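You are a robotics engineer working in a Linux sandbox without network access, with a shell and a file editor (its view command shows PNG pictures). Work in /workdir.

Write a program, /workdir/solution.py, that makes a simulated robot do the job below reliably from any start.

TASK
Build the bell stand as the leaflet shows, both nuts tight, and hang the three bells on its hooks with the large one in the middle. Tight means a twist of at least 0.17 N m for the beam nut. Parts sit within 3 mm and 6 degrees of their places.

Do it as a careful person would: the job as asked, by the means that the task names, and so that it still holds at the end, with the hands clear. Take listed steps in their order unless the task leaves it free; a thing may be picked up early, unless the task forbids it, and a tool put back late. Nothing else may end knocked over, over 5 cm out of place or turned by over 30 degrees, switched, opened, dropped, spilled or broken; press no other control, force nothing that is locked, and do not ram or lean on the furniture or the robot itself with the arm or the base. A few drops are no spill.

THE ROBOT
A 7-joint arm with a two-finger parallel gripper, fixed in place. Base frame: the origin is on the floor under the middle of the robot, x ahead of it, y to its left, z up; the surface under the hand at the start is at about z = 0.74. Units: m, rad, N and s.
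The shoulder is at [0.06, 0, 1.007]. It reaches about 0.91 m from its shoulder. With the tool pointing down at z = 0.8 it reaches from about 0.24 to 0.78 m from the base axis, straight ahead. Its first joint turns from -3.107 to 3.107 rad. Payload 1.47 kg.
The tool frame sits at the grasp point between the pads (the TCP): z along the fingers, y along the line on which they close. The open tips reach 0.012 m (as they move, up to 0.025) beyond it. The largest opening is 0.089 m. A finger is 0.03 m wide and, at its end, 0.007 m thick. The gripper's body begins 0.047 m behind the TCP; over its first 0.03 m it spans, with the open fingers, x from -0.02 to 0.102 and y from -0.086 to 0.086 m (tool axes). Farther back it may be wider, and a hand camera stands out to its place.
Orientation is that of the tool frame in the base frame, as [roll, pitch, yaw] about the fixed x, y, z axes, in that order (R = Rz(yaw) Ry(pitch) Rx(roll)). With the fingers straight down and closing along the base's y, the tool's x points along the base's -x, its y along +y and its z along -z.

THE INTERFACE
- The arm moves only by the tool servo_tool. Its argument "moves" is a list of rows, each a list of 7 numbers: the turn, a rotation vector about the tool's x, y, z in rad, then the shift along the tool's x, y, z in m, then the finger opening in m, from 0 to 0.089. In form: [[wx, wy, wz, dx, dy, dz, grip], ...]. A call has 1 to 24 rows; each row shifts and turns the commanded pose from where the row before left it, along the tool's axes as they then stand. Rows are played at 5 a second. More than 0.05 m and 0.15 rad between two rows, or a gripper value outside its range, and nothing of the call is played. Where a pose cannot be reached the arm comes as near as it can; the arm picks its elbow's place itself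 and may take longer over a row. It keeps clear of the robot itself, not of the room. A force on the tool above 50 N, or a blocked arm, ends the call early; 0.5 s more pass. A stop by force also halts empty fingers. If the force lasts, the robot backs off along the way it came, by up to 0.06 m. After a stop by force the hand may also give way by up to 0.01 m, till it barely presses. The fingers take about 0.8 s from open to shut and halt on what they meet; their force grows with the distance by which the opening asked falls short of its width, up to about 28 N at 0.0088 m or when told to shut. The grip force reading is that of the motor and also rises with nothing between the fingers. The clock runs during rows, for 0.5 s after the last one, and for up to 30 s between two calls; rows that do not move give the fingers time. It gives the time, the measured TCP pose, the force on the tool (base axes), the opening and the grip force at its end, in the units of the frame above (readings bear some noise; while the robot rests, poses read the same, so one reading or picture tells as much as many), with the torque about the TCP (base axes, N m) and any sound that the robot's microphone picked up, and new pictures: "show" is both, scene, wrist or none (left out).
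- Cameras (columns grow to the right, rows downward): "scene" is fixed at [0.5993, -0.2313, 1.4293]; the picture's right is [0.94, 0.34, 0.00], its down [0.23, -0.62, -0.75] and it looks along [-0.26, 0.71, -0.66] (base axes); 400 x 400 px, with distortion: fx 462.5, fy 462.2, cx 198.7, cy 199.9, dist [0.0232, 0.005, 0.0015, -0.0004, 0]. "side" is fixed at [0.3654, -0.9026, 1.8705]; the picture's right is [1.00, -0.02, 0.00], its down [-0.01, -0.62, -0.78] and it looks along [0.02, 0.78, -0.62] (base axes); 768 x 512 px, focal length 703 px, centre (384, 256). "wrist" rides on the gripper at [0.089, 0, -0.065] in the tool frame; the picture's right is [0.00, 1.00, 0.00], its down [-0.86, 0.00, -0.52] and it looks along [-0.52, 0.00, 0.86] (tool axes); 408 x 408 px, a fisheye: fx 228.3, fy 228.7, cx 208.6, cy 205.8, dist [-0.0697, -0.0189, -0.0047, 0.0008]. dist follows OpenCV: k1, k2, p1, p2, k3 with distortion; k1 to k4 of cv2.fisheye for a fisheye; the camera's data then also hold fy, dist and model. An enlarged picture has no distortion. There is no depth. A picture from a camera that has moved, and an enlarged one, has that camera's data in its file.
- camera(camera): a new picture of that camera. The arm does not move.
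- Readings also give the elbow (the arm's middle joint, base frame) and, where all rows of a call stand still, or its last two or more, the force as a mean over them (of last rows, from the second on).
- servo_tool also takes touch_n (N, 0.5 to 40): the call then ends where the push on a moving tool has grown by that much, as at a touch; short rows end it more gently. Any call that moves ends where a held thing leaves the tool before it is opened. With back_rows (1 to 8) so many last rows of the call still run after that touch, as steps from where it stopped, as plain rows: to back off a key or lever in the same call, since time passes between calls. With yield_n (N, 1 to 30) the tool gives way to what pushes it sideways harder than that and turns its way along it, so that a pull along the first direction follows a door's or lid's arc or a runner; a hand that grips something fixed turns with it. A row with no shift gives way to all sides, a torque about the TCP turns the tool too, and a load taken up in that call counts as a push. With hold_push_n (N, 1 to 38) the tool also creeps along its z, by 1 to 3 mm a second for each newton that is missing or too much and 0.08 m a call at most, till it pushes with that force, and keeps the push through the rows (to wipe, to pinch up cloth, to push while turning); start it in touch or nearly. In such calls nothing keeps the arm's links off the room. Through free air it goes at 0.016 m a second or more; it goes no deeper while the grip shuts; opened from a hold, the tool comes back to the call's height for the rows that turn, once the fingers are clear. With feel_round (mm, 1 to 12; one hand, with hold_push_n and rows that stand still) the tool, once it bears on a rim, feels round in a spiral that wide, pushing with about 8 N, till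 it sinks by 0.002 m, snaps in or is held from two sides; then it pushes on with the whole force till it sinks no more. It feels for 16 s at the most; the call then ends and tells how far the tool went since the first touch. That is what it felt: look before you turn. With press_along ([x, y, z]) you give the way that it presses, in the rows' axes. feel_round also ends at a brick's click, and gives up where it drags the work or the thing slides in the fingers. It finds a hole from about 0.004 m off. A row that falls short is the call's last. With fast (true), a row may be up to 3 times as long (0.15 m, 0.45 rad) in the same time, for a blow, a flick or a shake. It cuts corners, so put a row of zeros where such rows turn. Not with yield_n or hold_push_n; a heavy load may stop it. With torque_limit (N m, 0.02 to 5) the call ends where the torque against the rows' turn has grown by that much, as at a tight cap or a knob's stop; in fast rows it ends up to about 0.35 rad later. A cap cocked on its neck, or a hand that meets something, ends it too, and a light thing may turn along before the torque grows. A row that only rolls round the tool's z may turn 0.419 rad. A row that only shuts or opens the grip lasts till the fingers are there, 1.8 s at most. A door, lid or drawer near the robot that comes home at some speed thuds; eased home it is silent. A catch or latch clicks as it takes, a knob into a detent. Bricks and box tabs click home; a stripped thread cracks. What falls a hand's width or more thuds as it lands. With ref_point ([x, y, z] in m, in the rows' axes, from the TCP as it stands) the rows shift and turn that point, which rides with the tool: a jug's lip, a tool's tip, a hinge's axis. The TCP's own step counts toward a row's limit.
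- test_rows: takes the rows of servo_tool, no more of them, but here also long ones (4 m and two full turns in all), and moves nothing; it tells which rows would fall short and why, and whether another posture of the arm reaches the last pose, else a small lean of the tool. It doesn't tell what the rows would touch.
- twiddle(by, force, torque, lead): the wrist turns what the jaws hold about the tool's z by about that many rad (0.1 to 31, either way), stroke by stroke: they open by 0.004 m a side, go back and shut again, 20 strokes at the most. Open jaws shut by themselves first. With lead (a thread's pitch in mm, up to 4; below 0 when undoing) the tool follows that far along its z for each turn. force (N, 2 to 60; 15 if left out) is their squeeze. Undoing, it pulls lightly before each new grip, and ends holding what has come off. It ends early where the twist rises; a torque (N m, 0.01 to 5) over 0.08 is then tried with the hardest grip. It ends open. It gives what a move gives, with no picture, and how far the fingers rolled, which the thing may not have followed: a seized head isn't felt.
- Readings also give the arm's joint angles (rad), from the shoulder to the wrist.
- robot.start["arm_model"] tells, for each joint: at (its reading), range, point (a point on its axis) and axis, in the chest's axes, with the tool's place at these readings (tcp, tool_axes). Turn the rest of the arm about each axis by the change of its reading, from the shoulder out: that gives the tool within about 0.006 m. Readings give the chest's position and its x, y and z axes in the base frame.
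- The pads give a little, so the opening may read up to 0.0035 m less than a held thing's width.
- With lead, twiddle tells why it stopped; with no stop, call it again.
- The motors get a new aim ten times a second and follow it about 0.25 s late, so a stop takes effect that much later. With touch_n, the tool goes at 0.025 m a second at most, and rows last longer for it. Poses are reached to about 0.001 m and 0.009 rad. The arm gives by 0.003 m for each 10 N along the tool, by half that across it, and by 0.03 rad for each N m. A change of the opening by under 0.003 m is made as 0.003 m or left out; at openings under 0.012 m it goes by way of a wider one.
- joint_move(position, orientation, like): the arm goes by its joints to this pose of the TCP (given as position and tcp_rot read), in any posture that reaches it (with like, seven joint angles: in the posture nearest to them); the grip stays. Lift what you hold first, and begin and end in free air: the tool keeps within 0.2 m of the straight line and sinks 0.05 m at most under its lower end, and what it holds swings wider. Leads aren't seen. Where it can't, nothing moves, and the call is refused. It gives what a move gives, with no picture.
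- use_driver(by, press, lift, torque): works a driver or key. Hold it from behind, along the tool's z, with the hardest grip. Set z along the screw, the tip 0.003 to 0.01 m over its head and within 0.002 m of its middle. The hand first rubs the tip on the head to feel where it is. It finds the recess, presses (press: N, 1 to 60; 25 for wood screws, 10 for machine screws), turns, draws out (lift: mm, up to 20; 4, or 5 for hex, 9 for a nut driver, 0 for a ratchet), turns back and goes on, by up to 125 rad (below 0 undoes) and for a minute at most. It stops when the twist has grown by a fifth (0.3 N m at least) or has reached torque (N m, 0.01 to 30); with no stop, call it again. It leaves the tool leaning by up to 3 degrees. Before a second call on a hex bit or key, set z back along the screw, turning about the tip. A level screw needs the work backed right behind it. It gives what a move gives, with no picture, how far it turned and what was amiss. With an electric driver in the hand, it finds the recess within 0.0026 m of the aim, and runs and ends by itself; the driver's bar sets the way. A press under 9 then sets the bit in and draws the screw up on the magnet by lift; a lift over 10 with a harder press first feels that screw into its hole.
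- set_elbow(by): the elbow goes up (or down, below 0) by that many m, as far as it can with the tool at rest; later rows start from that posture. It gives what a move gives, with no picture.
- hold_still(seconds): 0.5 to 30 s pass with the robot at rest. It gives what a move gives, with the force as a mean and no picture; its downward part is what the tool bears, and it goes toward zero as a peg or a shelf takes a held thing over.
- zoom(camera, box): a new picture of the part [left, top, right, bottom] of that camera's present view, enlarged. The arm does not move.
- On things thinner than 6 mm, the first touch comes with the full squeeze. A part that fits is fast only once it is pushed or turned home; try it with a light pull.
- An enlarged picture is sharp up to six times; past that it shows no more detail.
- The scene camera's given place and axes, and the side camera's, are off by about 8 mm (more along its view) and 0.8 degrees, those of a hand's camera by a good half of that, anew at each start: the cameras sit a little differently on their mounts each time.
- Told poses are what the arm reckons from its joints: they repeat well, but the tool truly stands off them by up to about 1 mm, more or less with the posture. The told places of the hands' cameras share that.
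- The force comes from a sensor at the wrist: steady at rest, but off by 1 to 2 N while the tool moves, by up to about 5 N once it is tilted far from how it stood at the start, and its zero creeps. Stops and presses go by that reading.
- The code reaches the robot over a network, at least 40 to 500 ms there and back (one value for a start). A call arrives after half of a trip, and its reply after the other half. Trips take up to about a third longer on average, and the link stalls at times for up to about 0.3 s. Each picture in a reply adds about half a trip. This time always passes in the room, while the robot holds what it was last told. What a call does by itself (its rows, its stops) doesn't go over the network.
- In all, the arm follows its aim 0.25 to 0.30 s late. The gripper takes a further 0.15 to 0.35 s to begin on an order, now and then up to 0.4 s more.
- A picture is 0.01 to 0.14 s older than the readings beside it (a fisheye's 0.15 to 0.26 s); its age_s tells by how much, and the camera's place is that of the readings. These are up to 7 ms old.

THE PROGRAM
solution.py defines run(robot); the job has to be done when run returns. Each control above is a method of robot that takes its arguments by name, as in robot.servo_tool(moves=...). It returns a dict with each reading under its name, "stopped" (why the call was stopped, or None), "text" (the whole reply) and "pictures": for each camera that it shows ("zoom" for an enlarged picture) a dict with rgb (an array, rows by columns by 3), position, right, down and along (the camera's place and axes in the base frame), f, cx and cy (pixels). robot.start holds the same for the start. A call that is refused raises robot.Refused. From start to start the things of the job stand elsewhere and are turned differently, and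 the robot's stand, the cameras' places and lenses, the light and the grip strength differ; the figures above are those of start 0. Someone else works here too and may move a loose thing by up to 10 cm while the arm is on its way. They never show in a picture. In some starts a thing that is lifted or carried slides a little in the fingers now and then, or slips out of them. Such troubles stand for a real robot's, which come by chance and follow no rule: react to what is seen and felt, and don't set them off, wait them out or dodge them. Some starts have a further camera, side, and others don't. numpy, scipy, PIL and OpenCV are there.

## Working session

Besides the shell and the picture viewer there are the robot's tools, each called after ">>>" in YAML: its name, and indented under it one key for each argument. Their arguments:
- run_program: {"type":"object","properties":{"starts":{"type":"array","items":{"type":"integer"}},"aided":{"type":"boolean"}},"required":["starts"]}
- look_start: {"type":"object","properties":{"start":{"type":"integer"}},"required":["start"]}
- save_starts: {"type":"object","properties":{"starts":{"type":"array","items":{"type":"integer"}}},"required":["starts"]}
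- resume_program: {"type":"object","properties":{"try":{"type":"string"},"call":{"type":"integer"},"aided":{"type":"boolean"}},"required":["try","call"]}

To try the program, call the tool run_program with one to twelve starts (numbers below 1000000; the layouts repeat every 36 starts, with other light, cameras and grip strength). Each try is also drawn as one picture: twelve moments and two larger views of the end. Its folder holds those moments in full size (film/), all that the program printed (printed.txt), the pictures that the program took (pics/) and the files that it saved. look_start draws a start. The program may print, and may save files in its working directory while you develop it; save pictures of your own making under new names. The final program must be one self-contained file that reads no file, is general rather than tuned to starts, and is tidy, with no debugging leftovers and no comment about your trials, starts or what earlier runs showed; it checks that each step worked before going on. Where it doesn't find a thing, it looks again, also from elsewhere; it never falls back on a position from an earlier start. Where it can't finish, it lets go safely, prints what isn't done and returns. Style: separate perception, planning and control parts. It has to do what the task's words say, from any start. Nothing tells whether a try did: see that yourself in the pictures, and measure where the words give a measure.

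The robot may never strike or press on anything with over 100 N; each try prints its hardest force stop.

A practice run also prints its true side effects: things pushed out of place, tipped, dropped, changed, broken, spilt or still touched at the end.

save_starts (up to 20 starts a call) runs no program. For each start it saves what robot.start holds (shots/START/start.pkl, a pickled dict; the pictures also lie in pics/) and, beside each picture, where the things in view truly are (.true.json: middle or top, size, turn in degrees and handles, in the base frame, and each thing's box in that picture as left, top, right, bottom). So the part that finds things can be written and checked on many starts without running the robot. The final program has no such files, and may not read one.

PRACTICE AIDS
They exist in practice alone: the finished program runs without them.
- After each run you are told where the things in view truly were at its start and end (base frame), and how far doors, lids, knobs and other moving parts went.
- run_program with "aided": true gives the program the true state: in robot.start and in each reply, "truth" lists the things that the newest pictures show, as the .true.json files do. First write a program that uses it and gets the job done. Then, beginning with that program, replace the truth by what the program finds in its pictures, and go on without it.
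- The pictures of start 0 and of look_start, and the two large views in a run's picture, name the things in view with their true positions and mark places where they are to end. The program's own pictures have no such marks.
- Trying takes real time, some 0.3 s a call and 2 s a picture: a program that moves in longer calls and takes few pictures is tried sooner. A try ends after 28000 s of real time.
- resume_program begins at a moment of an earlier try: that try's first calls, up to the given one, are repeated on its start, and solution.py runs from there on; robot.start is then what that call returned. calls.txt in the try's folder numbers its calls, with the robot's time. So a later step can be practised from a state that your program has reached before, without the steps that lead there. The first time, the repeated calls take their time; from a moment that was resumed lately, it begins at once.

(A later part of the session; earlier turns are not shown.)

```bash
cd /workdir; sed -n 271,560p src/60_job.py; cat tmp/t24.py
```

```text
            self.hand.feel([down], 3.0)
        self.let_go(self.move.grasp.opening)
        self.find_again(part, 15 * MM)

    # ---- placing a part

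    def deliver(self, seats):
        """Bring the part in the hand to its seat, or to the table for a better grasp."""
        part = self.scene.held
        self.back_out()
        self.carry(part, [seat for seat in seats if seat.kind == part.kind])
        if self.move.seat is None:
            return self.put_down(part)
        self.tries += 1
        (self.hang if part.kind in BELLS else self.lower_on_rods)(part)
        self.let_go(self.move.grasp.opening)
        part.seat, self.doubts = self.move.seat, 0
        part.pose = shift(THREAD * (part.kind == "nut") * Z) @ self.move.goal
        self.confirm(part)

    def check_grip(self):
        """Measure how the part lies in the hand. If it has slid, its goal has to be chosen anew.

        One that cannot be made out has probably sagged, and goes to the table to be taken afresh.
        """
        hand, scene, grasp = self.hand, self.scene, self.move.grasp
        made_out = self.eyes.check_grip()
        if hand.empty:
            raise Trouble(f"the {scene.held.kind} has left the hand")
        if not made_out and self.move.seat and self.doubts < MOST_DOUBTS:
            self.tries, self.doubts = MOST_TRIES, self.doubts + 1
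            scene.held.pose = shift(-0.01 * Z) @ scene.held.pose
            scene.grip = inverse(hand.pose) @ scene.held.pose
        steady = near(grasp.grip, scene.grip, 6 * MM, 4 * DEG) and abs(hand.width - grasp.width) < SLID
        self.move = self.move._replace(grasp=grasp._replace(grip=scene.grip, width=hand.width),
                                       goal=self.move.goal if steady else None)

    def check_goal(self):
        """Look at what is round the goal, and measure a seat anew.

        If the stand does not show, the part goes to the table, so that an empty hand can look for it.
        """
        base = self.scene.first("base")
        before = base.pose
        self.eyes.scan()
        if self.move.seat and self.eyes.check_stand():
            self.move = self.move._replace(goal=base.pose @ inverse(before) @ self.move.goal)
        elif self.move.seat:
            self.planner.shun_attempt()
            self.move, self.tries, self.stand_lost = self.move._replace(goal=None), MOST_TRIES, True

    def goal_holds(self, part):
        return (self.move.goal is not None
                and self.planner.place_room(part, self.move, self.planner.room()) > -1 * MM)

    def carry(self, part, seats):
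        """Bring the part before its goal, and measure both from there."""
        planner = self.planner
        self.check_grip()
        for _ in range(6):
            if not self.goal_holds(part):
                self.move = planner.onward(self.move.grasp, seats, self.tries < MOST_TRIES)
            hover, *_, planner.attempt = planner.way_to_goal(part, self.move)
            if arrived := self.haul(hover):
                self.check_goal()
            self.check_grip()
            if (arrived and self.goal_holds(part)
                    and near(hover, planner.way_to_goal(part, self.move)[0], 0.01, 8 * DEG)):
                return
        raise Trouble(f"the {part.kind} did not get to its place")

    def put_down(self, part):
        tool = self.move.goal @ inverse(self.scene.grip)
        self.way_out = [LIFT @ tool]
        self.hand.go([shift(0.015 * Z) @ tool])
        self.hand.feel([shift(-0.7 * MM * Z) @ tool], 3.0)
        self.let_go(self.move.grasp.opening)
        part.pose = self.planner.at_rest(part.pose)
        self.find_again(part, 10 * MM)

    def short_of_goal(self):
        """How far the held part is above its goal."""
        self.hand.settle()
        if self.hand.empty:
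            raise Trouble(f"the {self.scene.held.kind} has left the hand")
        miss = (self.hand.pose @ self.scene.grip - self.move.goal)[:3, 3]
        if np.hypot(*miss[:2]) > 8 * MM or miss[2] < -4.5 * MM:
            raise Trouble(f"the {self.scene.held.kind} has gone past its seat")
        return miss[2]

    def lower_on_rods(self, part):
        """Lower a pillar or the beam over the rods till it bears, or start a nut on its thread."""
        hand, hover = self.hand, self.planner.way_to_goal(part, self.move)[0]
        holes = [(x, 0, 0) for x in (-ROD_OFFSET, ROD_OFFSET)] if part.kind == "beam" else [(0, 0, 0)]
        entry = shift(-18 * MM * Z) @ hover
        hand.go([hover, entry], 5 * MM)
        hand.trim(entry, apply(self.scene.grip, holes))
        self.way_out = [hover]
        at_tip = ROD_TOP - SEAT_HEIGHT[part.kind] - 4 * MM
        for attempt in range(5):
            if attempt:
                hand.feel_round((5 if self.short_of_goal() > at_tip else 2.5) * MM)
            hand.feel([shift(-(self.short_of_goal() + 6.5 * MM) * Z) @ hand.aim], 5.0)
            short = self.short_of_goal()
            if part.kind == "nut" and short < THREAD + 4.5 * MM and self.start_thread():
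                return
            if part.kind != "nut" and short < (4 if attempt else 2) * MM:
                return
        raise Trouble(f"the {part.kind} did not go onto its rod")

    def start_thread(self):
        """Turn the nut onto the rod's tip. Returns whether it then stands a light pull."""
        hand = self.hand
        turn = np.clip(2.6 - hand.joints[6], 0, 1.5)
        start = hand.aim
        hand.go([start @ spin(turn * Z) @ shift(turn / (2 * np.pi) * PITCH * Z)])
        caught = not hand.line([shift(3 * MM * Z) @ hand.aim], 0.5 * MM, touch_n=3.0)
        if not caught:
            hand.go([shift(3 * MM * Z) @ start])
            hand.feel([shift(-2 * MM * Z) @ start])
        return caught

    def hang(self, part):
        """Pass a bell's ring over its hook and lower it into the hook's dip."""
        hand, stops = self.hand, self.planner.way_to_goal(part, self.move)
        hand.go([stops[0], blend(stops[0], stops[1], 0.5)])
        for k in range(1, len(stops)):
            self.way_out = stops[:k][::-1]
            if not hand.feel([stops[k]], 3.0) and not near(hand.pose, stops[-1], 3.5 * MM, 5 * DEG):
                raise Trouble(f"the {part.kind} met something on its way to the hook")
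        if not hand.reading["stopped"]:
            hand.line([shift(-6.5 * MM * Z) @ hand.aim], 1 * MM, touch_n=3.0)
        self.short_of_goal()

    def square_up(self, bell):
        """Turn a bell that hangs askew till its ring lies along the beam."""
        hand, scene = self.hand, self.scene
        bell.corrections += 1
        self.travel(self.planner.grasp_in_seat(bell, hand.joints) @ BACK_OFF, RING_OPENING)
        self.confirm(bell)
        tool = self.planner.grasp_in_seat(bell, hand.joints)
        turn = spin(-scene.twist(bell) * Z, apply(bell.pose, RING_HEIGHT[bell.kind] * Z))
        self.travel(tool @ BACK_OFF, RING_OPENING)
        self.reach_in(tool)
        hand.fingers(0.0)
        hand.feel([turn @ tool])
        bell.pose = turn @ bell.pose
        self.let_go(RING_OPENING)
        self.confirm(bell)

    def tighten(self, nut):
        """Run a started nut down to the beam and twist it as hard as the fingers can."""
        hand, scene = self.hand, self.scene
        tool = self.planner.grasp_in_seat(nut, hand.joints)
        self.travel(tool @ BACK_OFF, NUT_OPENING)
        self.confirm(nut)
        seat_height = scene.seat_pose(nut.seat)[2, 3]
        gap = np.clip(nut.pose[2, 3] - seat_height, 0, THREAD)
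        tool = shift([*nut.pose[:2, 3], seat_height + gap + 2 * MM] - (tool @ NUT_GRIP)[:3, 3]) @ tool
        self.travel(tool @ BACK_OFF, NUT_OPENING)
        self.reach_in(tool)
        firm = False
        if hand.screw(2 * np.pi * (gap + 2.5 * MM) / PITCH, SNUG, PITCH):
            for proof in PROOF_TWISTS:
                hand.feel([shift((tool[2, 3] - gap - hand.aim[2, 3]) * Z) @ hand.aim])  # clear of the beam
                hand.screw(10.0, FULL_TWIST)
                if firm := hand.screw(0.8, proof):
                    break
        nut.pose = shift((hand.pose[2, 3] - tool[2, 3]) * Z) @ nut.pose
        self.let_go(NUT_OPENING)
        self.confirm(nut)
        nut.tight = firm and nut.pose[2, 3] - seat_height < THREAD / 2
        if not nut.tight:
            raise Trouble(f"the {nut.seat.name} is not tight yet")

    # ---- checking

    def confirm(self, part):
        """Make sure that a part is in its seat, by looks from other sides if need be."""
        for _ in itertools.chain([None], self.looks_at(part.centre, 4, 0.22)):
            if self.eyes.check_seat(part):
                return
        self.find_stand()
        if not self.eyes.check_seat(part):
            self.scene.lose(part)
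            raise Trouble(f"the {part.seat.name} is not in its place")

    def inspect(self):
        """Look the finished stand over."""
        beam = self.scene.first("beam")
        for _ in self.looks_at(apply(beam.pose, [0, -0.03, -0.03]), 1):
            self.eyes.check_stand()
        for seat in itertools.chain(*STEPS[2:]):
            self.confirm(self.scene.in_seat(seat))

    # ---- the whole

    def step(self):
        """Do the next thing that is due. Returns whether the job is done."""
        scene = self.scene
        seats = scene.open_seats()
        if scene.ground is None:
            self.survey()
        elif scene.held:
            self.deliver(seats)
        elif self.stand_lost:
            self.find_stand()
        elif scene.last_seen:
            self.search()
        elif scene.slack_nuts():
            self.tighten(scene.slack_nuts()[0])
        elif scene.askew_bells():
            self.square_up(scene.askew_bells()[0])
        elif seats:
            self.fetch()
        else:
            self.inspect()
            return not scene.askew_bells()
        return False

    def recover(self):
        """After a setback, get the hand back to free air, with its part if that comes along."""
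        hand, scene = self.hand, self.scene
        hand.settle()
        if not (scene.held and hand.empty):
            self.planner.shun_attempt()
        if scene.held:
            self.move = self.move._replace(goal=None)
            with contextlib.suppress(Trouble):
                if not hand.empty:
                    return self.back_out()
            hand.settle()
            scene.held.pose = hand.pose @ scene.grip
            scene.lose(scene.held)
            scene.held, self.way_out = None, [hand.pose @ BACK_OFF]
        if not hand.empty:
            hand.fingers(min(hand.width + 14 * MM, OPEN))
        with contextlib.suppress(Trouble):
            self.back_out()
        self.way_out = []

    def withdraw(self):
        """Put down what is still held, and leave the table with the hand open and high."""
        hand, scene = self.hand, self.scene
        self.recover()
        if scene.held:
            with contextlib.suppress(Trouble):
                self.deliver([])
            self.recover()
        if scene.held:  # with no free spot in reach, it is lowered till it bears
            hand.feel([shift((scene.table - hand.pose[2, 3]) * Z) @ hand.aim])
            self.let_go(min(hand.width + 14 * MM, OPEN))
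        next(self.lookouts([np.clip(hand.joints[0] / DEG, -30, 90), 30]), None)
        return True

    def persist(self, action, patience):
        """Repeat an action till it tells that it is done, or till setbacks wear the patience out."""
        left, shaken, least_undone = patience, False, len(self.scene.undone())
        for _ in range(MOST_STEPS):
            try:
                if shaken:
                    self.recover()
                shaken = False
                if action():
                    return
            except Exception as trouble:
                print(f"Setback: {trouble}.")
                left, shaken = left - (5 if isinstance(trouble, NotFound) else 1), True
                if left <= 0:
                    return
            if len(self.scene.undone()) < least_undone:
                left, least_undone = patience, len(self.scene.undone())

    def run(self):
        self.persist(self.step, MOST_SETBACKS)
        self.persist(self.withdraw, 3)
        left = self.scene.undone()
        print("Not done: " + ", ".join(left) + "." if left else "The stand is built and the bells hang.")


def run(robot):
    Job(robot).run()
exec(open('/workdir/tools/load.py').read())
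d='/workdir/runs/042_start34/dbg/'; start=pickle.load(open(d+'start.pkl','rb'))
def ladder(sc,arm,p,joints,verbose=True):
    pl=Planner(sc,arm)
    while True:
        t=time.time(); m=pl.next_move([p],sc.open_seats(),joints)
        if m:
            mv=m[1]; tool=p.pose@inverse(mv.grasp.grip); q=arm.solve([tool])[0][0]
            try: path=len(pl.path(joints,tool@BACK_OFF,mv.grasp.opening))
            except NoWay: path='NOPATH'
            return f"pinch {pl.pinch} plan drag={mv.grasp.drag} w {mv.grasp.width*1e3:.0f}/{mv.grasp.opening*1e3:.0f} lean {np.degrees(np.arccos(-tool[2,2])):.0f} az {np.degrees(azimuth(tool[:3,2])):.0f} room {pl.pick_room(p,mv.grasp,pl.room(p))*1e3:.1f} q4 {q[3]:.2f} to {((mv.goal-p.pose)[:2,3]*1e3).round()} path {path} {time.time()-t:.0f}s"
        n=pl.nudge(p)
        if n: return f'pinch {pl.pinch} nudge {(n.way*1e3).round()} {time.time()-t:.0f}s'
        if not pl.ask_less(): return f'NONE {time.time()-t:.0f}s'
if __name__=='__main__':
  for tip,dx,dy,dyaw in [(123,0,0,0),(93,0,0,0),(93,.002,-.002,0),(93,.003,.003,0),(93,-.003,.003,5),(93,.005,-.005,-5),(93,.01,-.01,0),(93,0,0,45),(93,0,0,90),(93,0,0,135),(93,0,0,180),(93,.01,.01,0)]:
    s=pickle.load(open(d+f'state_0212.pkl','rb')); sc,cam=restore(s,start); arm=cam.arm
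    nut=[p for p in sc.loose() if p.kind=='nut' and p.centre[1]>.8][0]
    nut.pose=spin(dyaw*DEG*Z)@tipped(nut.pose,tip*DEG); nut.pose=shift(np.array([.273+dx,.821+dy,0])-nut.centre*(1,1,0)+(sc.table-nut.bottom)*Z)@nut.pose
    print(tip,dx,dy,dyaw,ladder(sc,arm,nut,s['joints']),flush=True)
```

```bash
cd /workdir; cat tools/load.py; ls runs/042_start34 runs/042_start34/film; ls runs/042_start34/dbg | tail -40; tail -30 runs/042_start34/log.txt; cat tmp/t21.py tmp/t22.py
```

```text
import glob, pickle, sys, os, time, json
for f in sorted(glob.glob('/workdir/src/[1-8]*.py')): exec(compile(open(f).read(),f,'exec'))
np.set_printoptions(suppress=True,linewidth=200,precision=4)
def overlay(view,parts,colour=(0,255,0),im=None):
    if im is None: im=view.image[...,2::-1].clip(0,255).astype(np.uint8).copy()
    for p in parts:
        for u in outline(view,p.shape,p.pose)[1]: im[int(u[1]+.5),int(u[0]+.5)]=colour
    return im
def sheet(ims,cols,path='/workdir/tmp/a.png',size=None):
    if size: ims=[cv2.resize(i,(size,int(size*i.shape[0]/i.shape[1])),interpolation=cv2.INTER_AREA) for i in ims]
    h=max(i.shape[0] for i in ims); w=max(i.shape[1] for i in ims)
    ims=[np.pad(i,((0,h-i.shape[0]),(0,w-i.shape[1]),(0,0))) for i in ims]; ims+=[ims[0]*0]*(-len(ims)%cols)
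    cv2.imwrite(path,np.vstack([np.hstack(ims[i:i+cols]) for i in range(0,len(ims),cols)]))
def restore(s,start):
    sc=Scene(); cam=HandCamera(start,Arm(start))
    sc.parts=[Part(k,p) for k,p,_ in s['parts']]
    for p,x in zip(sc.parts,s['parts']): p.seat=Seat(*x[2]) if x[2] else None
    sc.held=None if s['held'] is None else sc.parts[s['held']]
    sc.grip,sc.table,sc.leaflet,sc.wall=s['grip'],s['table'],s['leaflet'],s['wall']
    if s['ground']: sc.ground=Solid.__new__(Solid); sc.ground.__dict__.update(s['ground'])
    cam.error,cam.tint=s['error'][:6],s['tint']; cam.arm.offsets=s.get('offsets',np.zeros(7))
    return sc,cam
def at(run,call):
    d=f'/workdir/runs/{run}/dbg/'; start=pickle.load(open(d+'start.pkl','rb'))
    f=d+f'{call:04d}.pkl'
    if os.path.exists(f):
        pic,op,s,*rest=pickle.load(open(f,'rb')); sc,cam=restore(s,start); v=View(pic,cam,op,s['joints']); v.truth=rest[0] if rest else None
    else: s=pickle.load(open(d+f'state_{call:04d}.pkl','rb')); sc,cam=restore(s,start); v=None
    return start,s,sc,v
runs/042_start34:
calls.txt
dbg
film
film.png
log.txt
pics
printed.txt
solution.py

runs/042_start34/film:
00_0s.png
01_25s.png
02_49s.png
03_71s.png
04_94s.png
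05_118s.png
06_140s.png
07_176s.png
08_221s.png
09_275s.png
10_431s.png
11_570s.png
0183.pkl
0183_fitnut.jpg
0189.pkl
0189_fitnut.jpg
0200.pkl
0200_scan.jpg
0201.pkl
0201_fitbase.jpg
0202.pkl
0202_fitnut.jpg
0212.pkl
0212_fitnut.jpg
0215.pkl
0215_fitnut.jpg
0228.pkl
0228_fitnut.jpg
0232.pkl
0235.pkl
0235_ex0nut.jpg
0235_ex1nut.jpg
0238.pkl
0241.pkl
0241_ex0nut.jpg
0241_ex1nut.jpg
start.pkl
state_0000.pkl
state_0060.pkl
state_0068.pkl
state_0090.pkl
state_0097.pkl
state_0116.pkl
state_0126.pkl
state_0145.pkl
state_0154.pkl
state_0178.pkl
state_0186.pkl
state_0212.pkl
state_0228.pkl
state_0241.pkl
state_0243.pkl
[221 467s]   twiddle  {'by': 12.990668917919463, 'torque': 0.08, 'lead': 1.0} [0.3577, 0.4601, 0.9058] F [0.75, -0.13, 0.14] T [0.04, 0.09, 0.01] w 0.038 0.0 q [0.67, 0.34, 0.37, 1.81, -0.14, 1.02, 0.57] fingers rolled: 4.922 | strokes: 4 | stopped: the twist at the wrist rose to the torque asked for
[222 468s]   servo_tool 1 {'touch_n': 4.0} [0.3578, 0.46, 0.9072] F [0.7, -0.1, 0.2] T [0.03, 0.1, 0.01] w 0.038 0.1 q [0.67, 0.34, 0.37, 1.81, -0.13, 1.02, 0.57] 
[223 518s]   twiddle  {'by': 10.0, 'torque': 0.35, 'force': 60.0} [0.3584, 0.4602, 0.9066] F [0.55, -0.19, 0.28] T [0.05, 0.1, 0.0] w 0.038 0.0 q  fingers rolled: 10.001 | strokes: 5
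[224 532s]   twiddle  {'by': 0.8, 'torque': 0.21, 'force': 60.0} [0.3586, 0.46, 0.9066] F [1.01, -0.21, 0.27] T [0.05, 0.11, 0.01] w 0.038 0.0 q  fingers rolled: 0.017 | strokes: 2 | stopped: the twist at the wrist rose to the torque asked for
[225 534s]   servo_tool 3  [0.3586, 0.46, 0.9066] F [0.87, -0.19, 0.3] T [0.03, 0.1, 0.0] w 0.038 0.1 q  
[226 537s]   servo_tool 15 {'touch_n': 12.0} [0.3593, 0.4595, 0.9773] F [0.9, -0.2, 0.3] T [0.04, 0.12, 0.01] w 0.038 0.0 q  
[228 538s] fit nut   [  0.87 221.7 ] [0.87, 0.87, 0.88, 0.87, 0.88] moved [-0.1 -0.2 -0.9] [ 0.  -0.1  0. ] [0.3582, 0.4606, 0.8932] yaw -121.9 tilt 0.1 ERR [0.2, 0.6, -0.8] true yaw 22.0 tilt 0
[228 538s] STEP  ['second nut']
[228 538s] PLAN none 0.3s
[228 538s] STEP  ['second nut']
[228 538s] PLAN none 0.3s
[228 538s] NUDGE None 3.7s
[228 538s] raise no way was found to move the nut
[228 538s] STEP  ['second nut']
[229 545s]   joint_move   [0.2153, 0.7189, 0.9107] F [0.3, -0.2, 1.6] T [-0.06, 0.12, 0.07] w 0.038 0.0 q [1.3, 0.62, 0.08, 1.59, -0.78, 0.35, 0.96] 
[230 547s]   servo_tool 3  [0.2154, 0.7183, 0.9103] F [0.74, -0.38, 0.63] T [0.01, 0.1, 0.09] w 0.0887 0.0 q  
[233 550s]   joint_move   [0.1734, 0.7606, 0.9107] F [1.1, -0.1, 0.5] T [0.0, 0.14, 0.06] w 0.0887 0.1 q [1.46, 0.93, 0.21, 1.01, -0.92, 1.01, 1.47] 
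[235 551s] EXAMINE nut 0.13 2 0.82 [0.273, 0.821, 0.7514] yaw 62.4 tilt 90.5 ERR [-0.0, 0.0, -0.6] true yaw 62.0 tilt 93 rel [ 227. -184.   12.] 3.5s
[236 555s]   joint_move   [0.1761, 0.7647, 0.9091] F [0.9, -0.3, 0.4] T [0.01, 0.11, 0.08] w 0.0887 0.1 q [1.46, 0.95, 0.2, 0.97, -0.92, 1.02, 1.45] 
[239 558s]   joint_move   [0.2176, 0.7237, 0.909] F [0.6, -0.4, 0.6] T [0.01, 0.08, 0.07] w 0.0887 0.0 q [1.31, 0.64, 0.07, 1.57, -0.75, 0.34, 0.94] 
[241 559s] EXAMINE nut 0.02 2 0.98 [0.2729, 0.8215, 0.7513] yaw 61.6 tilt 92.6 ERR [-0.1, 0.5, -0.7] true yaw 62.0 tilt 93 rel [ 227. -184.   12.] 2.7s
[241 559s] STEP  ['second nut']
[241 559s] PLAN none 0.3s
[241 559s] STEP  ['second nut']
[241 559s] PLAN none 0.3s
[241 559s] NUDGE None 4.0s
[241 559s] raise no way was found to move the nut
[242 568s]   joint_move   [0.227, 0.6, 1.0339] F [1.1, -0.5, 0.5] T [0.04, 0.14, 0.1] w 0.0887 0.1 q [1.27, 0.13, 0.07, 1.92, -0.38, 0.56, 0.48] 
[243 570s]   joint_move   [0.1841, 0.4533, 1.0823] F [0.7, -0.2, 0.5] T [0.0, 0.08, 0.05] w 0.0887 0.1 q [1.28, -0.39, 0.02, 2.28, 0.02, 0.76, -0.01] 
[243 570s] END cpu 44s pics 66
exec(open('/workdir/tools/load.py').read())
d='/workdir/runs/042_start34/dbg/'; start=pickle.load(open(d+'start.pkl','rb'))
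for call in (60,212):
    s=pickle.load(open(d+f'state_{call:04d}.pkl','rb')); sc,cam=restore(s,start); arm=cam.arm
    nut=[p for p in sc.loose() if p.kind=='nut' and p.centre[1]>.8][0]; room=Room(sc,arm,nut); pl=Planner(sc,arm)
    rad=azimuth(nut.centre-arm.shoulder); print(call,'axis az rel',np.degrees(wrap(azimuth(nut.pose[:3,2])-rad)),'tip',nut.tip/DEG)
    for fam in (lying_grasps,rough_grasps):
        gs=pl.grasps(nut,None,fam); print(fam.__name__,len(gs),[round(pl.pick_room(nut,g,room)*1e3,1) for g in gs][:30])
    for roll in (0,90,180,-90):
      print('roll',roll)
      for lean in (35,40,45,50,55,60,65,70,75):
        row=[]
        for az in range(-40,41,10):
            tool=hand_pose(nut.centre,rad+az*DEG,lean*DEG)@spin(roll*DEG*Z)
            tips=apply(tool,hand_points(0.039)[:16]); tool=shift([*(nut.centre-apply(tool,(fingertip(.025)-.008)*Z))[:2],sc.table+.002-tips[:,2].min()])@tool
            q,st=arm.solve([tool])
            if st[0]==np.inf: row.append('    .    '); continue
            sp,rr=arm.links(q)
            row.append('%4.0f/%4.0f'%(1e3*room.along(tool[None],q,0.039,least=-1), 1e3*table_room(tool[None],0.039,sc.table)[0]))
        print(lean,' '.join(row))
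exec(open('/workdir/tools/load.py').read())
d='/workdir/runs/042_start34/dbg/'; start=pickle.load(open(d+'start.pkl','rb'))
s=pickle.load(open(d+f'state_0212.pkl','rb')); sc,cam=restore(s,start); arm=cam.arm
nut=[p for p in sc.loose() if p.kind=='nut' and p.centre[1]>.8][0]
import re
for f in sorted(glob.glob(d+'023[0-9].pkl')+glob.glob(d+'024[0-9].pkl')): pass
print(nut.centre,nut.tip/DEG)
nut.pose=tipped(nut.pose,93*DEG); nut.pose=shift(np.array([.273,.821,0])-nut.centre*(1,1,0)+(sc.table-nut.bottom)*Z)@nut.pose
room=Room(sc,arm,nut); pl=Planner(sc,arm); rad=azimuth(nut.centre-arm.shoulder); waist=apply(nut.pose,.011*Z)
print(apply(inverse(sc.leaflet),waist))
for roll in (0,-15,-30):
  for op in (0.039,):
    print('roll',roll,'opening',op)
    for lean in (45,50,55,60,65):
        row=[]
        for az in np.arange(-52.5,-30,2.5):
            tool=rest_tips(hand_pose(waist,rad+az*DEG,lean*DEG),.025,sc.table)@spin(roll*DEG*Z)
            tool=shift((sc.table+.0015-apply(tool,hand_points(op)[:16])[:,2].min())*Z)@tool
            q,st=arm.solve([tool])
            if st[0]==np.inf: row.append('       .        '); continue
            sp,rr=arm.links(q)
            row.append('%3.0f/%3.0f/%3.0f/%.2f'%(1e3*room.fixtures(apply(tool,hand_points(op))),1e3*room.fixtures(sp[0],rr),1e3*room.through([tool@BACK_OFF,tool],op),q[0,3]))
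        print(lean,' '.join(row))
```

>>> look_start:
  start: 34

```text
clock: 0.0
position: [0.091, 0.3974, 0.9813]
tcp_rot: [3.141, 0.0, 3.141]
contact_force: [0.0, 0.0, 0.0]
torque: [0.0, 0.0, 0.0]
gripper_width: 0.0887
grasp_force: 0.2
joint angles: [1.48, -0.244, 0.01, 2.257, 0.003, 1.129, -1.651]
elbow: [0.058, -0.02, 1.3043]
chest position: [0.0, -0.0001, 1.007]
chest axes: [[1.0, 0.0, 0.0], [0.0, 1.0, 0.0], [0.0, 0.0, 1.0]]
pictures: runs/043_start34/pics/000_scene.png, runs/043_start34/pics/000_wrist.png, runs/043_start34/pics/000_side.png
```

View /workdir/runs/043_start34/pics/000_scene.png

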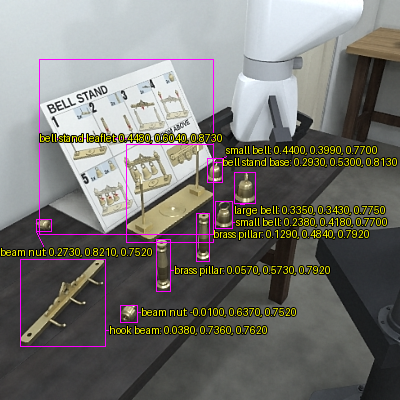

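View /workdir/runs/043_start34/pics/000_side.png

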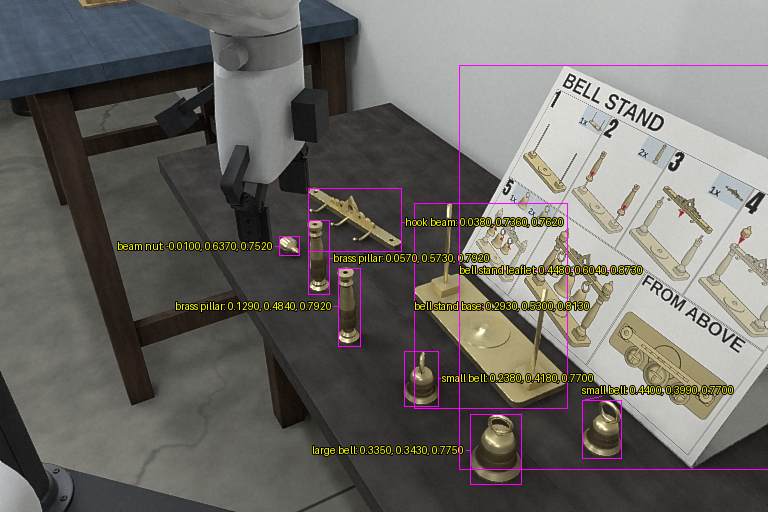

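```bash
cd /workdir; export OPENBLAS_NUM_THREADS=1; python3 tmp/t21.py 2>&1 | tail -45; python3 tmp/t22.py
```

```text
70    2/  -3   -7/  -3  -36/  -3     .      -43/  -3     .      -57/  -3  -74/  -3  -74/  -3
75  -12/  -9    1/  -9  -30/  -9     .      -65/  -9     .      -57/  -9  -70/  -9  -76/  -9
212 axis az rel -14.815839209087887 tip 122.83984351519393
lying_grasps 2 [np.float64(-17.1), np.float64(-10.7)]
rough_grasps 32 [np.float64(-39.2), np.float64(-6.4), np.float64(-22.5), np.float64(-16.1), np.float64(-49.9), np.float64(-71.0), np.float64(-5.1), np.float64(-57.9), np.float64(-39.2), np.float64(-10.0), np.float64(-77.8), np.float64(-6.4), np.float64(-6.4), np.float64(-22.5), np.float64(-16.1), np.float64(-6.4), np.float64(-49.9), np.float64(-71.0), np.float64(-5.1), np.float64(-57.9), np.float64(-10.0), np.float64(-77.8), np.float64(-6.4), np.float64(-6.4), -1000.0, -1000.0, -1000.0, np.float64(-33.6), -1000.0, -1000.0]
roll 0
35     .         .         .      -30/   1  -36/   1  -41/   1     .         .         .    
40     .         .      -31/   1  -48/   1  -54/   1  -50/   1  -53/   1     .         .    
45     .      -18/   1  -42/   1  -61/   1  -63/   1  -51/   1  -57/   1  -68/   1     .    
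50     .      -24/   1  -48/   1  -57/   1     .      -50/   1  -60/   1  -71/   1     .    
55   -5/   1  -26/   1  -49/   1  -49/   1  -50/   1  -53/   1  -58/   1  -68/   1  -76/   1
60   -4/   1  -26/   1  -48/   1  -44/   1  -49/   1  -56/   1  -59/   1  -66/   1  -76/   1
65   -4/  -1  -24/  -1  -46/  -1  -47/  -1  -53/  -1  -59/  -1  -62/  -1  -67/  -1  -76/  -1
70   -3/ -10  -18/ -10  -45/ -10     .      -54/ -10     .      -60/ -10  -68/ -10  -77/ -10
75   -3/ -19  -12/ -19  -40/ -19     .      -70/ -19     .      -72/ -19  -70/ -19  -81/ -19
roll 90
35     .         .      -59/   1  -66/   1  -70/   1  -65/   1  -55/   1     .         .    
40     .         .      -59/   1  -67/   1  -70/   1  -69/   1  -59/   1  -58/   1     .    
45     .      -46/   1  -58/   1  -66/   1  -72/   1  -72/   1  -63/   1  -64/   1     .    
50     .         .         .      -66/   1     .      -73/   1  -67/   1  -66/   1     .    
55     .         .         .         .      -69/   1  -76/   1  -70/   1  -69/   1  -73/   1
60     .         .      -55/   1  -65/   1  -71/   1  -74/   1  -73/   1  -72/   1  -72/   1
65  -22/   1  -37/   1  -54/   1  -65/   1  -71/   1  -74/   1  -69/   1  -75/   1  -73/   1
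70  -23/  -3  -39/  -3  -55/  -3     .      -72/  -3     .      -72/  -3  -77/  -3  -74/  -3
75  -25/  -9  -38/  -9  -51/  -9     .      -73/  -9     .      -71/  -9  -77/  -9  -76/  -9
roll 180
35     .         .         .      -30/   1     .      -41/   1     .         .         .    
40     .         .      -31/   1  -48/   1     .      -50/   1  -53/   1     .         .    
45     .      -18/   1  -42/   1  -61/   1     .      -51/   1  -57/   1  -68/   1     .    
50     .      -24/   1  -48/   1  -57/   1     .      -50/   1  -60/   1  -71/   1     .    
55   -5/   1  -26/   1  -49/   1  -49/   1     .      -53/   1  -58/   1  -68/   1  -76/   1
60   -4/  -3  -26/  -3  -48/  -3  -45/  -3     .      -56/  -3  -59/  -3  -66/  -3  -76/  -3
65   -4/ -13  -24/ -13  -46/ -13  -47/ -13     .      -59/ -13  -62/ -13  -67/ -13  -76/ -13
70   -3/ -24  -18/ -24  -45/ -24     .         .         .      -61/ -24  -65/ -24  -75/ -24
75   -3/ -34  -12/ -34  -40/ -34     .         .         .      -72/ -34  -70/ -34  -81/ -34
roll -90
35     .         .      -10/   1  -24/   1  -30/   1  -35/   1  -45/   1     .         .    
40     .         .      -25/   1  -41/   1  -47/   1  -43/   1  -49/   1  -58/   1     .    
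45     .      -12/   1  -35/   1  -54/   1  -58/   1  -46/   1  -50/   1  -61/   1     .    
50     .      -17/   1  -40/   1  -50/   1     .      -43/   1     .         .         .    
55    9/   1  -20/   1  -41/   1  -42/   1  -51/   1     .         .         .         .    
60   10/   1  -20/   1  -40/   1  -36/   1  -45/   1  -45/   1  -58/   1     .         .    
65   13/   1  -19/   1  -38/   1  -37/   1  -53/   1  -58/   1  -61/   1  -72/   1  -74/   1
70   15/  -3  -15/  -3  -38/  -3     .      -46/  -3     .      -57/  -3  -74/  -3  -74/  -3
75   16/  -9   -9/  -9  -37/  -9     .      -65/  -9     .      -65/  -9  -70/  -9  -76/  -9
[0.2727 0.8188 0.7497] 122.83984351519393
[0.1198 0.2739 0.0126]
roll 0 opening 0.039
45        .                .                .                .                .                .                .                .         -11/ 16/ -9/0.66
50        .                .                .                .                .                .          -8/ 28/ -4/0.63  -9/ 22/ -2/0.71 -11/ 20/ -5/0.76
55        .                .                .                .                .          -5/ 35/ -3/0.64  -7/ 29/ -3/0.72  -9/ 24/ -6/0.78 -10/ 24/ -9/0.83
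60        .                .                .                .          -2/ 44/ -2/0.61  -5/ 37/ -3/0.71  -7/ 30/ -2/0.78  -8/ 26/ -6/0.83 -10/ 26/ -9/0.87
65        .                .                .                .          -2/ 45/ -2/0.66  -4/ 39/ -4/0.75  -6/ 32/ -3/0.81  -8/ 27/ -5/0.87 -10/ 28/ -9/0.91
roll -15 opening 0.039
45        .                .                .                .                .                .                .                .         -11/ 17/ -8/0.67
50        .                .                .                .                .                .          -8/ 28/ -4/0.65  -9/ 22/ -2/0.72 -10/ 22/ -5/0.77
55        .                .                .                .                .          -5/ 35/ -3/0.66  -7/ 29/ -3/0.74  -9/ 26/ -6/0.79 -10/ 26/ -9/0.84
60        .                .                .                .          -2/ 44/ -2/0.63  -4/ 37/ -2/0.73  -6/ 30/ -3/0.79  -8/ 29/ -5/0.84 -10/ 29/ -9/0.88
65        .                .                .                .          -1/ 45/ -1/0.68  -4/ 39/ -4/0.77  -6/ 32/ -3/0.83  -8/ 30/ -5/0.88 -10/ 30/ -8/0.92
roll -30 opening 0.039
45        .                .                .                .                .                .                .          -5/ 21/ -2/0.60  -6/ 18/ -5/0.68
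50        .                .                .                .                .                .          -4/ 28/ -3/0.66  -5/ 24/ -2/0.73  -6/ 24/ -4/0.78
55        .                .                .                .                .          -2/ 35/ -2/0.67  -3/ 29/ -3/0.75  -4/ 28/ -3/0.80  -6/ 28/ -4/0.85
60        .                .                .                .           1/ 44/  1/0.65  -1/ 37/ -1/0.74  -3/ 31/ -3/0.80  -4/ 31/ -2/0.85  -5/ 31/ -4/0.89
65        .                .                .                .           2/ 45/  2/0.69  -0/ 39/ -0/0.78  -2/ 32/ -2/0.84  -4/ 32/ -3/0.89  -5/ 32/ -4/0.93
```

```bash
cd /workdir; cat src/90_dev.py; grep -h -i "leaflet" runs/04[02]*/log.txt | head -30; grep -l "NUDGE" runs/*/log.txt | head -40; grep -h "NUDGE" runs/*/log.txt | grep -v None | cut -c1-220 | head -20
```

```text
# ---------------------------------------------------------------- development only
import os, pickle, time, traceback, glob
np.set_printoptions(suppress=True, linewidth=200, precision=4)
class DEV: fits=[]; calls=0; truth={}; job=None; n=0; log=None; clock=0; pics=0
def dlog(*a):
    DEV.log.write(f'[{DEV.calls} {DEV.clock:.0f}s] '+' '.join(str(x) for x in a)+'\n'); DEV.log.flush()
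class Spy:
    def __init__(s, robot): s.r=robot; s.start=robot.start; s.Refused=robot.Refused
    def __getattr__(s, name):
        def f(**k):
            DEV.calls+=1
            try: r=getattr(s.r,name)(**k)
            except s.r.Refused as e: dlog('REFUSED',name,e); raise
            for t in r.get('truth') or []: DEV.truth.setdefault(t['name'],[]); 
            if r.get('truth'): DEV.last=r['truth']
            if 'position' in r:
                DEV.clock=r['clock']
                extra=[l for l in r['text'].split('\n') if l.split(':')[0] not in ('clock','position','tcp_rot','contact_force','torque','gripper_width','grasp_force','joint angles','elbow','chest position','chest axes','mean force',"joints allow a turn about the tool's z of",'truth')]
                if name!='hold_still' or extra or DEV.job.scene.held:
                    dlog(' ',name,len(k.get('moves',[])) or '',{a:b for a,b in k.items() if a not in ('moves','position','orientation','like')} or '',r['position'],'F',r.get('mean force',r['contact_force']),'T',r['torque'],'w',r['gripper_width'],r['grasp_force'],'q',np.round(r['joint angles'],2).tolist() if name=='joint_move' or abs(r['joint angles'][2])>.3 else '',' | '.join(extra)[:400])
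            else: DEV.pics+=1; DEV.pic=list(r['pictures'].values())[0] if r.get('pictures') else None
            return r
        return f
NAMES={'bell stand base':'base','hook beam':'beam','brass pillar':'pillar','beam nut':'nut'}
def versus(kind,pose):
    c=apply(pose,SHAPES[kind].centre-(kind=='base')*.006*Z); ts=[t for t in getattr(DEV,'last',[]) if NAMES.get(t['name'],t['name'])==kind]
    me=f"{c.round(4).tolist()} yaw {np.degrees(azimuth(pose[:3,0] if pose[2,2]>.7 else pose[:3,2])):.1f} tilt {np.degrees(np.arccos(min(1,pose[2,2]))):.1f}"
    if not ts: return me
    t=min(ts,key=lambda t:np.linalg.norm(t['centre']-c)); return me+f" ERR {((c-t['centre'])*1e3).round(1).tolist()} true yaw {t['yaw']} tilt {t['tilt']}"
def dsave(tag,view,parts,matches=()):
    im=view.image[...,2::-1].clip(0,255).astype(np.uint8).copy()
    for p in parts:
        for u in outline(view,p.shape,p.pose)[1]: im[min(int(u[1]+.5),im.shape[0]-1),min(int(u[0]+.5),im.shape[1]-1)]=(255,160,0) if matches else (0,255,0)
    for m in matches:
        for u,o,w in zip(m.pixels-m.offsets[:,None]*m.normals,m.offsets/np.maximum(m.tolerance,1e-6),m.weights):
            im[int(u[1]+.5),int(u[0]+.5)]=(0,255,0) if abs(o)<1 and w>.08 else (0,0,255)
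    cv2.putText(im,f'{DEV.calls} {tag}',(3,14),0,.5,(0,255,255)); cv2.imwrite(f'dbg/{DEV.calls:04d}_{tag.replace(" ","")}.jpg',im,[1,93])
def state(job):
    sc=job.scene
    return dict(parts=[(p.kind,p.pose,tuple(p.seat) if p.seat else None) for p in sc.parts],tight=[p.tight for p in sc.parts],move=job.move and (tuple(job.move.grasp),job.move.goal,job.move.seat and tuple(job.move.seat)),way_out=job.way_out,last_seen=dict(sc.last_seen),examined=[p.examined for p in sc.parts],held=sc.parts.index(sc.held) if sc.held in sc.parts else None,grip=sc.grip,table=sc.table,leaflet=sc.leaflet,wall=sc.wall,ground=None if sc.ground is None else sc.ground.__dict__,error=job.eyes.camera.error.copy(),tint=job.eyes.camera.tint,aim=job.hand.order,offsets=job.arm.offsets.copy(),opening=job.hand.opening,calls=DEV.calls,position=job.hand.reading['position'],clock=DEV.clock,joints=job.hand.joints,width=job.hand.width)
def restore(scene,camera,s):
    scene.parts=[Part(k,p) for k,p,_ in s['parts']]
    for p,x in zip(scene.parts,s['parts']): p.seat=Seat(*x[2]) if x[2] else None
    for p,t in zip(scene.parts,s.get('tight',[])): p.tight=t
    for p,t in zip(scene.parts,s.get('examined',[])): p.examined=t
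    scene.held=None if s['held'] is None else scene.parts[s['held']]
    scene.grip,scene.table,scene.leaflet,scene.wall=s['grip'],s['table'],s['leaflet'],s['wall']
    if s['ground']: scene.ground=Solid.__new__(Solid); scene.ground.__dict__.update(s['ground'])
    camera.error,camera.tint=s['error'],s['tint']; camera.arm.offsets=s.get('offsets',np.zeros(7))
def patch(owner,name):
    def deco(f):
        g=globals()[name] if owner is None else getattr(owner,name)
        h=lambda *a,**k:f(g,*a,**k)
        if owner is None: globals()[name]=h
        else: setattr(owner,name,h)
    return deco
def install():
    @patch(Eyes,'view')
    def _(g,self,*a,**k):
        v=g(self,*a,**k); DEV.view=v
        if v is not None: pickle.dump((DEV.pic,v.opening,state(DEV.job),getattr(DEV,'last',None)),open(f'dbg/{DEV.calls:04d}.pkl','wb'))
        return v
    @patch(None,'fit_pose')
    def _(g,sc,shape,prior,search):
        DEV.fit=g(sc,shape,prior,search); DEV.fits.append(DEV.fit); return DEV.fit
    @patch(None,'identify')
    def _(g,sc,point,kinds,*a):
        p=g(sc,point,kinds,*a); dsave('id '+(p.kind if p else 'none'),sc.view,[p] if p else [])
        dlog('identify',point.round(3),p and (p.kind,versus(p.kind,p.pose),np.round(support([match_edges(sc,p.shape,p.pose,3)]),2))); return p
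    @patch(Eyes,'fit')
    def _(g,self,part,*a,**k):
        was=part.pose; DEV.fits=[]; r=g(self,part,*a,**k)
        if DEV.view is not None:
            pose,m=next((f for f in DEV.fits if f[0] is r),DEV.fits[0]); dsave('fit '+part.kind+(' BAD' if r is None else ''),DEV.view,[Part(part.kind,pose,part.shape)],m)
            if part is self.scene.held: was=DEV.view.tool@self.scene.grip; d=DEV.view.tool[:3,:3].T
            else: d=np.eye(3)
            dlog('fit',part.kind,'held' if part is self.scene.held else '','BAD' if r is None else '',np.round(support(m),2),[round(float(support(f[1])[0]),2) for f in DEV.fits] if len(DEV.fits)>1 else '','moved',(d@(pose[:3,3]-was[:3,3])*1e3).round(1),np.degrees(d@turn_between(was,pose)).round(1),versus(part.kind,pose))
        return r
    @patch(Eyes,'scan')
    def _(g,self,*a,**k):
        was=list(self.scene.parts); views=[]; ov=self.view
        self.view=lambda *a,**k:(views.append(ov(*a,**k)),views[-1])[1]
        t=time.process_time(); r=g(self,*a,**k); del self.view
        dsave('scan',views[0],self.scene.parts); dlog('scan gone',[(p.kind,p.centre.round(3)) for p in was if p not in self.scene.parts],'missing',self.scene.missing(),f'{time.process_time()-t:.1f}s'); return r
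    @patch(Eyes,'calibrate')
    def _(g,self,views):
        r=g(self,views); b=self.scene.first('base')
        for k,v in enumerate(views): dsave(f'cal{k}',v,[b],[match_edges(Scenery(v,self.scene,[]),b.shape,b.pose,3)])
        dlog('calibrated',r,(self.camera.error*1e3).round(1),(self.camera.arm.offsets[1:6]*1e3).round(1),round(self.scene.table,4),versus('base',b.pose),[np.round(support([match_edges(Scenery(v,self.scene,[]),b.shape,b.pose,3)])[0],2).item() for v in views]); return r
    @patch(Planner,'next_move')
    def _(g,self,*a):
        t=time.process_time(); r=g(self,*a)
        if r is None: dlog('PLAN none',self.pinch,f'{time.process_time()-t:.1f}s'); return r
        part,m=r; lean=lambda t:round(np.degrees(np.arctan2(t[2,0],-t[2,2])))
        dlog('PLAN',part.kind,part.centre.round(3),'drag' if m.grasp.drag else '',round(m.grasp.width*1e3),'lean',lean(part.pose@inverse(m.grasp.grip)),'->',m.seat.name if m.seat else m.goal[:3,3].round(3),'lean',lean(m.goal@inverse(m.grasp.grip)),f'cost {m.cost:.1f} {time.process_time()-t:.1f}s'); return part,m
    @patch(Job,'step')
    def _(g,self):
        seats=self.scene.open_seats(); pickle.dump(state(self),open(f'dbg/state_{DEV.calls:04d}.pkl','wb')); dlog('STEP','held' if self.scene.held else '',[s.name for s in seats])
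        if STOP and seats and seats[0].kind==STOP: raise SystemExit
        return g(self)
    @patch(Planner,'onward')
    def _(g,self,*a):
        t=time.process_time(); m=g(self,*a); dlog('ONWARD',m.seat.name if m.seat else m.goal[:3,3].round(3),f'cost {m.cost:.1f} {time.process_time()-t:.1f}s'); return m
    @patch(Planner,'low_way')
    def _(g,self,a,*k):
        t=time.process_time(); r=g(self,a,*k); sc=self.scene
        dlog('LOW',r and [round((Part(sc.held.kind,x@sc.grip).points[:,2].min()-sc.table)*100) for x in r],f'{time.process_time()-t:.1f}s'); return r
    @patch(Eyes,'examine')
    def _(g,self,views,part,place,radius):
        t=time.process_time(); r=g(self,views,part,place,radius); b=self.scene.first('base').pose
        for k,v in enumerate(views[:2]):
            if v: dsave(f'ex{k} {part.kind}',v,[part] if r else [])
        dlog('EXAMINE',part.kind,radius,len(views),round(r,2),r and versus(part.kind,part.pose),'rel',(apply(inverse(b),part.centre)*1e3).round(),f'{time.process_time()-t:.1f}s')
        if radius<.1 or r<.55: print(f'[{DEV.calls}] ex',part.kind,round(r,2),(apply(inverse(b),part.centre)*1e3).round().astype(int).tolist(),round(part.tip/DEG))
        return r
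    @patch(Planner,'nudge')
    def _(g,self,part):
        t=time.process_time(); r=g(self,part); dlog('NUDGE',r and (r.tool[:3,3].round(3),r.way.round(3),r.pressing),f'{time.process_time()-t:.1f}s'); print('nudge',r and ((r.way*1e3).round().tolist(),r.pressing)); return r
    @patch(Job,'persist')
    def _(g,self,action,most):
        def act():
            try: return action()
            except Trouble: raise
            except Exception: dlog('BUG',traceback.format_exc()); print(traceback.format_exc()[-500:]); raise SystemExit
        return g(self,act,most)
    @patch(Job,'short_of_goal')
    def _(g,self):
        r=g(self); dlog('short',round(r*1e3,1)); return r
    @patch(Trouble,'__init__')
    def _(g,self,*a): dlog('raise',*a); g(self,*a)
import builtins
def print(*a): builtins.print(*((f'[{DEV.calls}]',a[0][9:70].replace('the arm stopped: ','')) if a[0].startswith('Setback') else a))
def run(robot):
    global MOST_SETBACKS; MOST_SETBACKS=8
    os.makedirs('dbg',exist_ok=True); DEV.log=open('log.txt','w'); install(); spy=Spy(robot)
    if RESUME:
        now=robot.start; spy.start=pickle.load(open(f'/workdir/runs/{RESUME[0]}/dbg/start.pkl','rb')); DEV.calls=RESUME[1]
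    pickle.dump(spy.start,open('dbg/start.pkl','wb')); job=DEV.job=Job(spy)
    if RESUME:
        s=pickle.load(open(f'/workdir/runs/{RESUME[0]}/dbg/state_{RESUME[1]:04d}.pkl','rb')); restore(job.scene,job.eyes.camera,s)
        job.hand.reading=robot.hold_still(seconds=0.5); DEV.calls+=1; job.hand.order,job.hand.opening=(s['aim'],s['opening']) if np.linalg.norm(np.subtract(s['position'],job.hand.reading['position']))<.005 else (job.hand.told_pose,job.hand.width); job.way_out=s.get('way_out',[]); job.scene.last_seen=s['last_seen'] if isinstance(s['last_seen'],dict) else {}
        if m:=s.get('move'): job.move=Move(Grasp(*m[0]),m[1],m[2] and Seat(*m[2]),0)
    try: (EXPERIMENT or Job.run)(job)
    except SystemExit: pass
    except Exception: print(traceback.format_exc()[-700:])
    pickle.dump(state(job),open(f'dbg/state_{DEV.calls:04d}.pkl','wb')); dlog('END',f'cpu {time.process_time():.0f}s pics {DEV.pics}')
runs/021_start3/log.txt
runs/022_start2/log.txt
runs/023_start14/log.txt
runs/023_start16/log.txt
runs/038_start121/log.txt
runs/039_start121/log.txt
runs/042_start34/log.txt
[155 245s] NUDGE (array([0.374, 0.488, 0.783]), array([-0.054,  0.076,  0.   ]), False) 0.4s
[199 332s] NUDGE (array([0.28 , 0.599, 0.785]), array([-0.016, -0.012,  0.   ]), True) 2.5s
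[240 408s] NUDGE (array([0.281, 0.6  , 0.785]), array([-0.016, -0.012,  0.   ]), True) 2.8s
[281 479s] NUDGE (array([0.32 , 0.53 , 0.783]), array([-0.048,  0.068,  0.   ]), False) 0.5s
[135 225s] NUDGE (array([0.154, 0.852, 0.78 ]), array([ 0.013, -0.03 ,  0.   ]), False) 3.4s
[136 0s] NUDGE (array([0.154, 0.852, 0.78 ]), array([ 0.013, -0.03 ,  0.   ]), False) 6.9s
[175 311s] NUDGE (array([0.224, 0.796, 0.783]), array([-0.073,  0.006,  0.   ]), False) 6.1s
[215 408s] NUDGE (array([0.197, 0.807, 0.782]), array([-0.061, -0.056,  0.   ]), False) 1.1s
[254 497s] NUDGE (array([0.096, 0.843, 0.77 ]), array([-0.012, -0.092,  0.   ]), False) 0.5s
```

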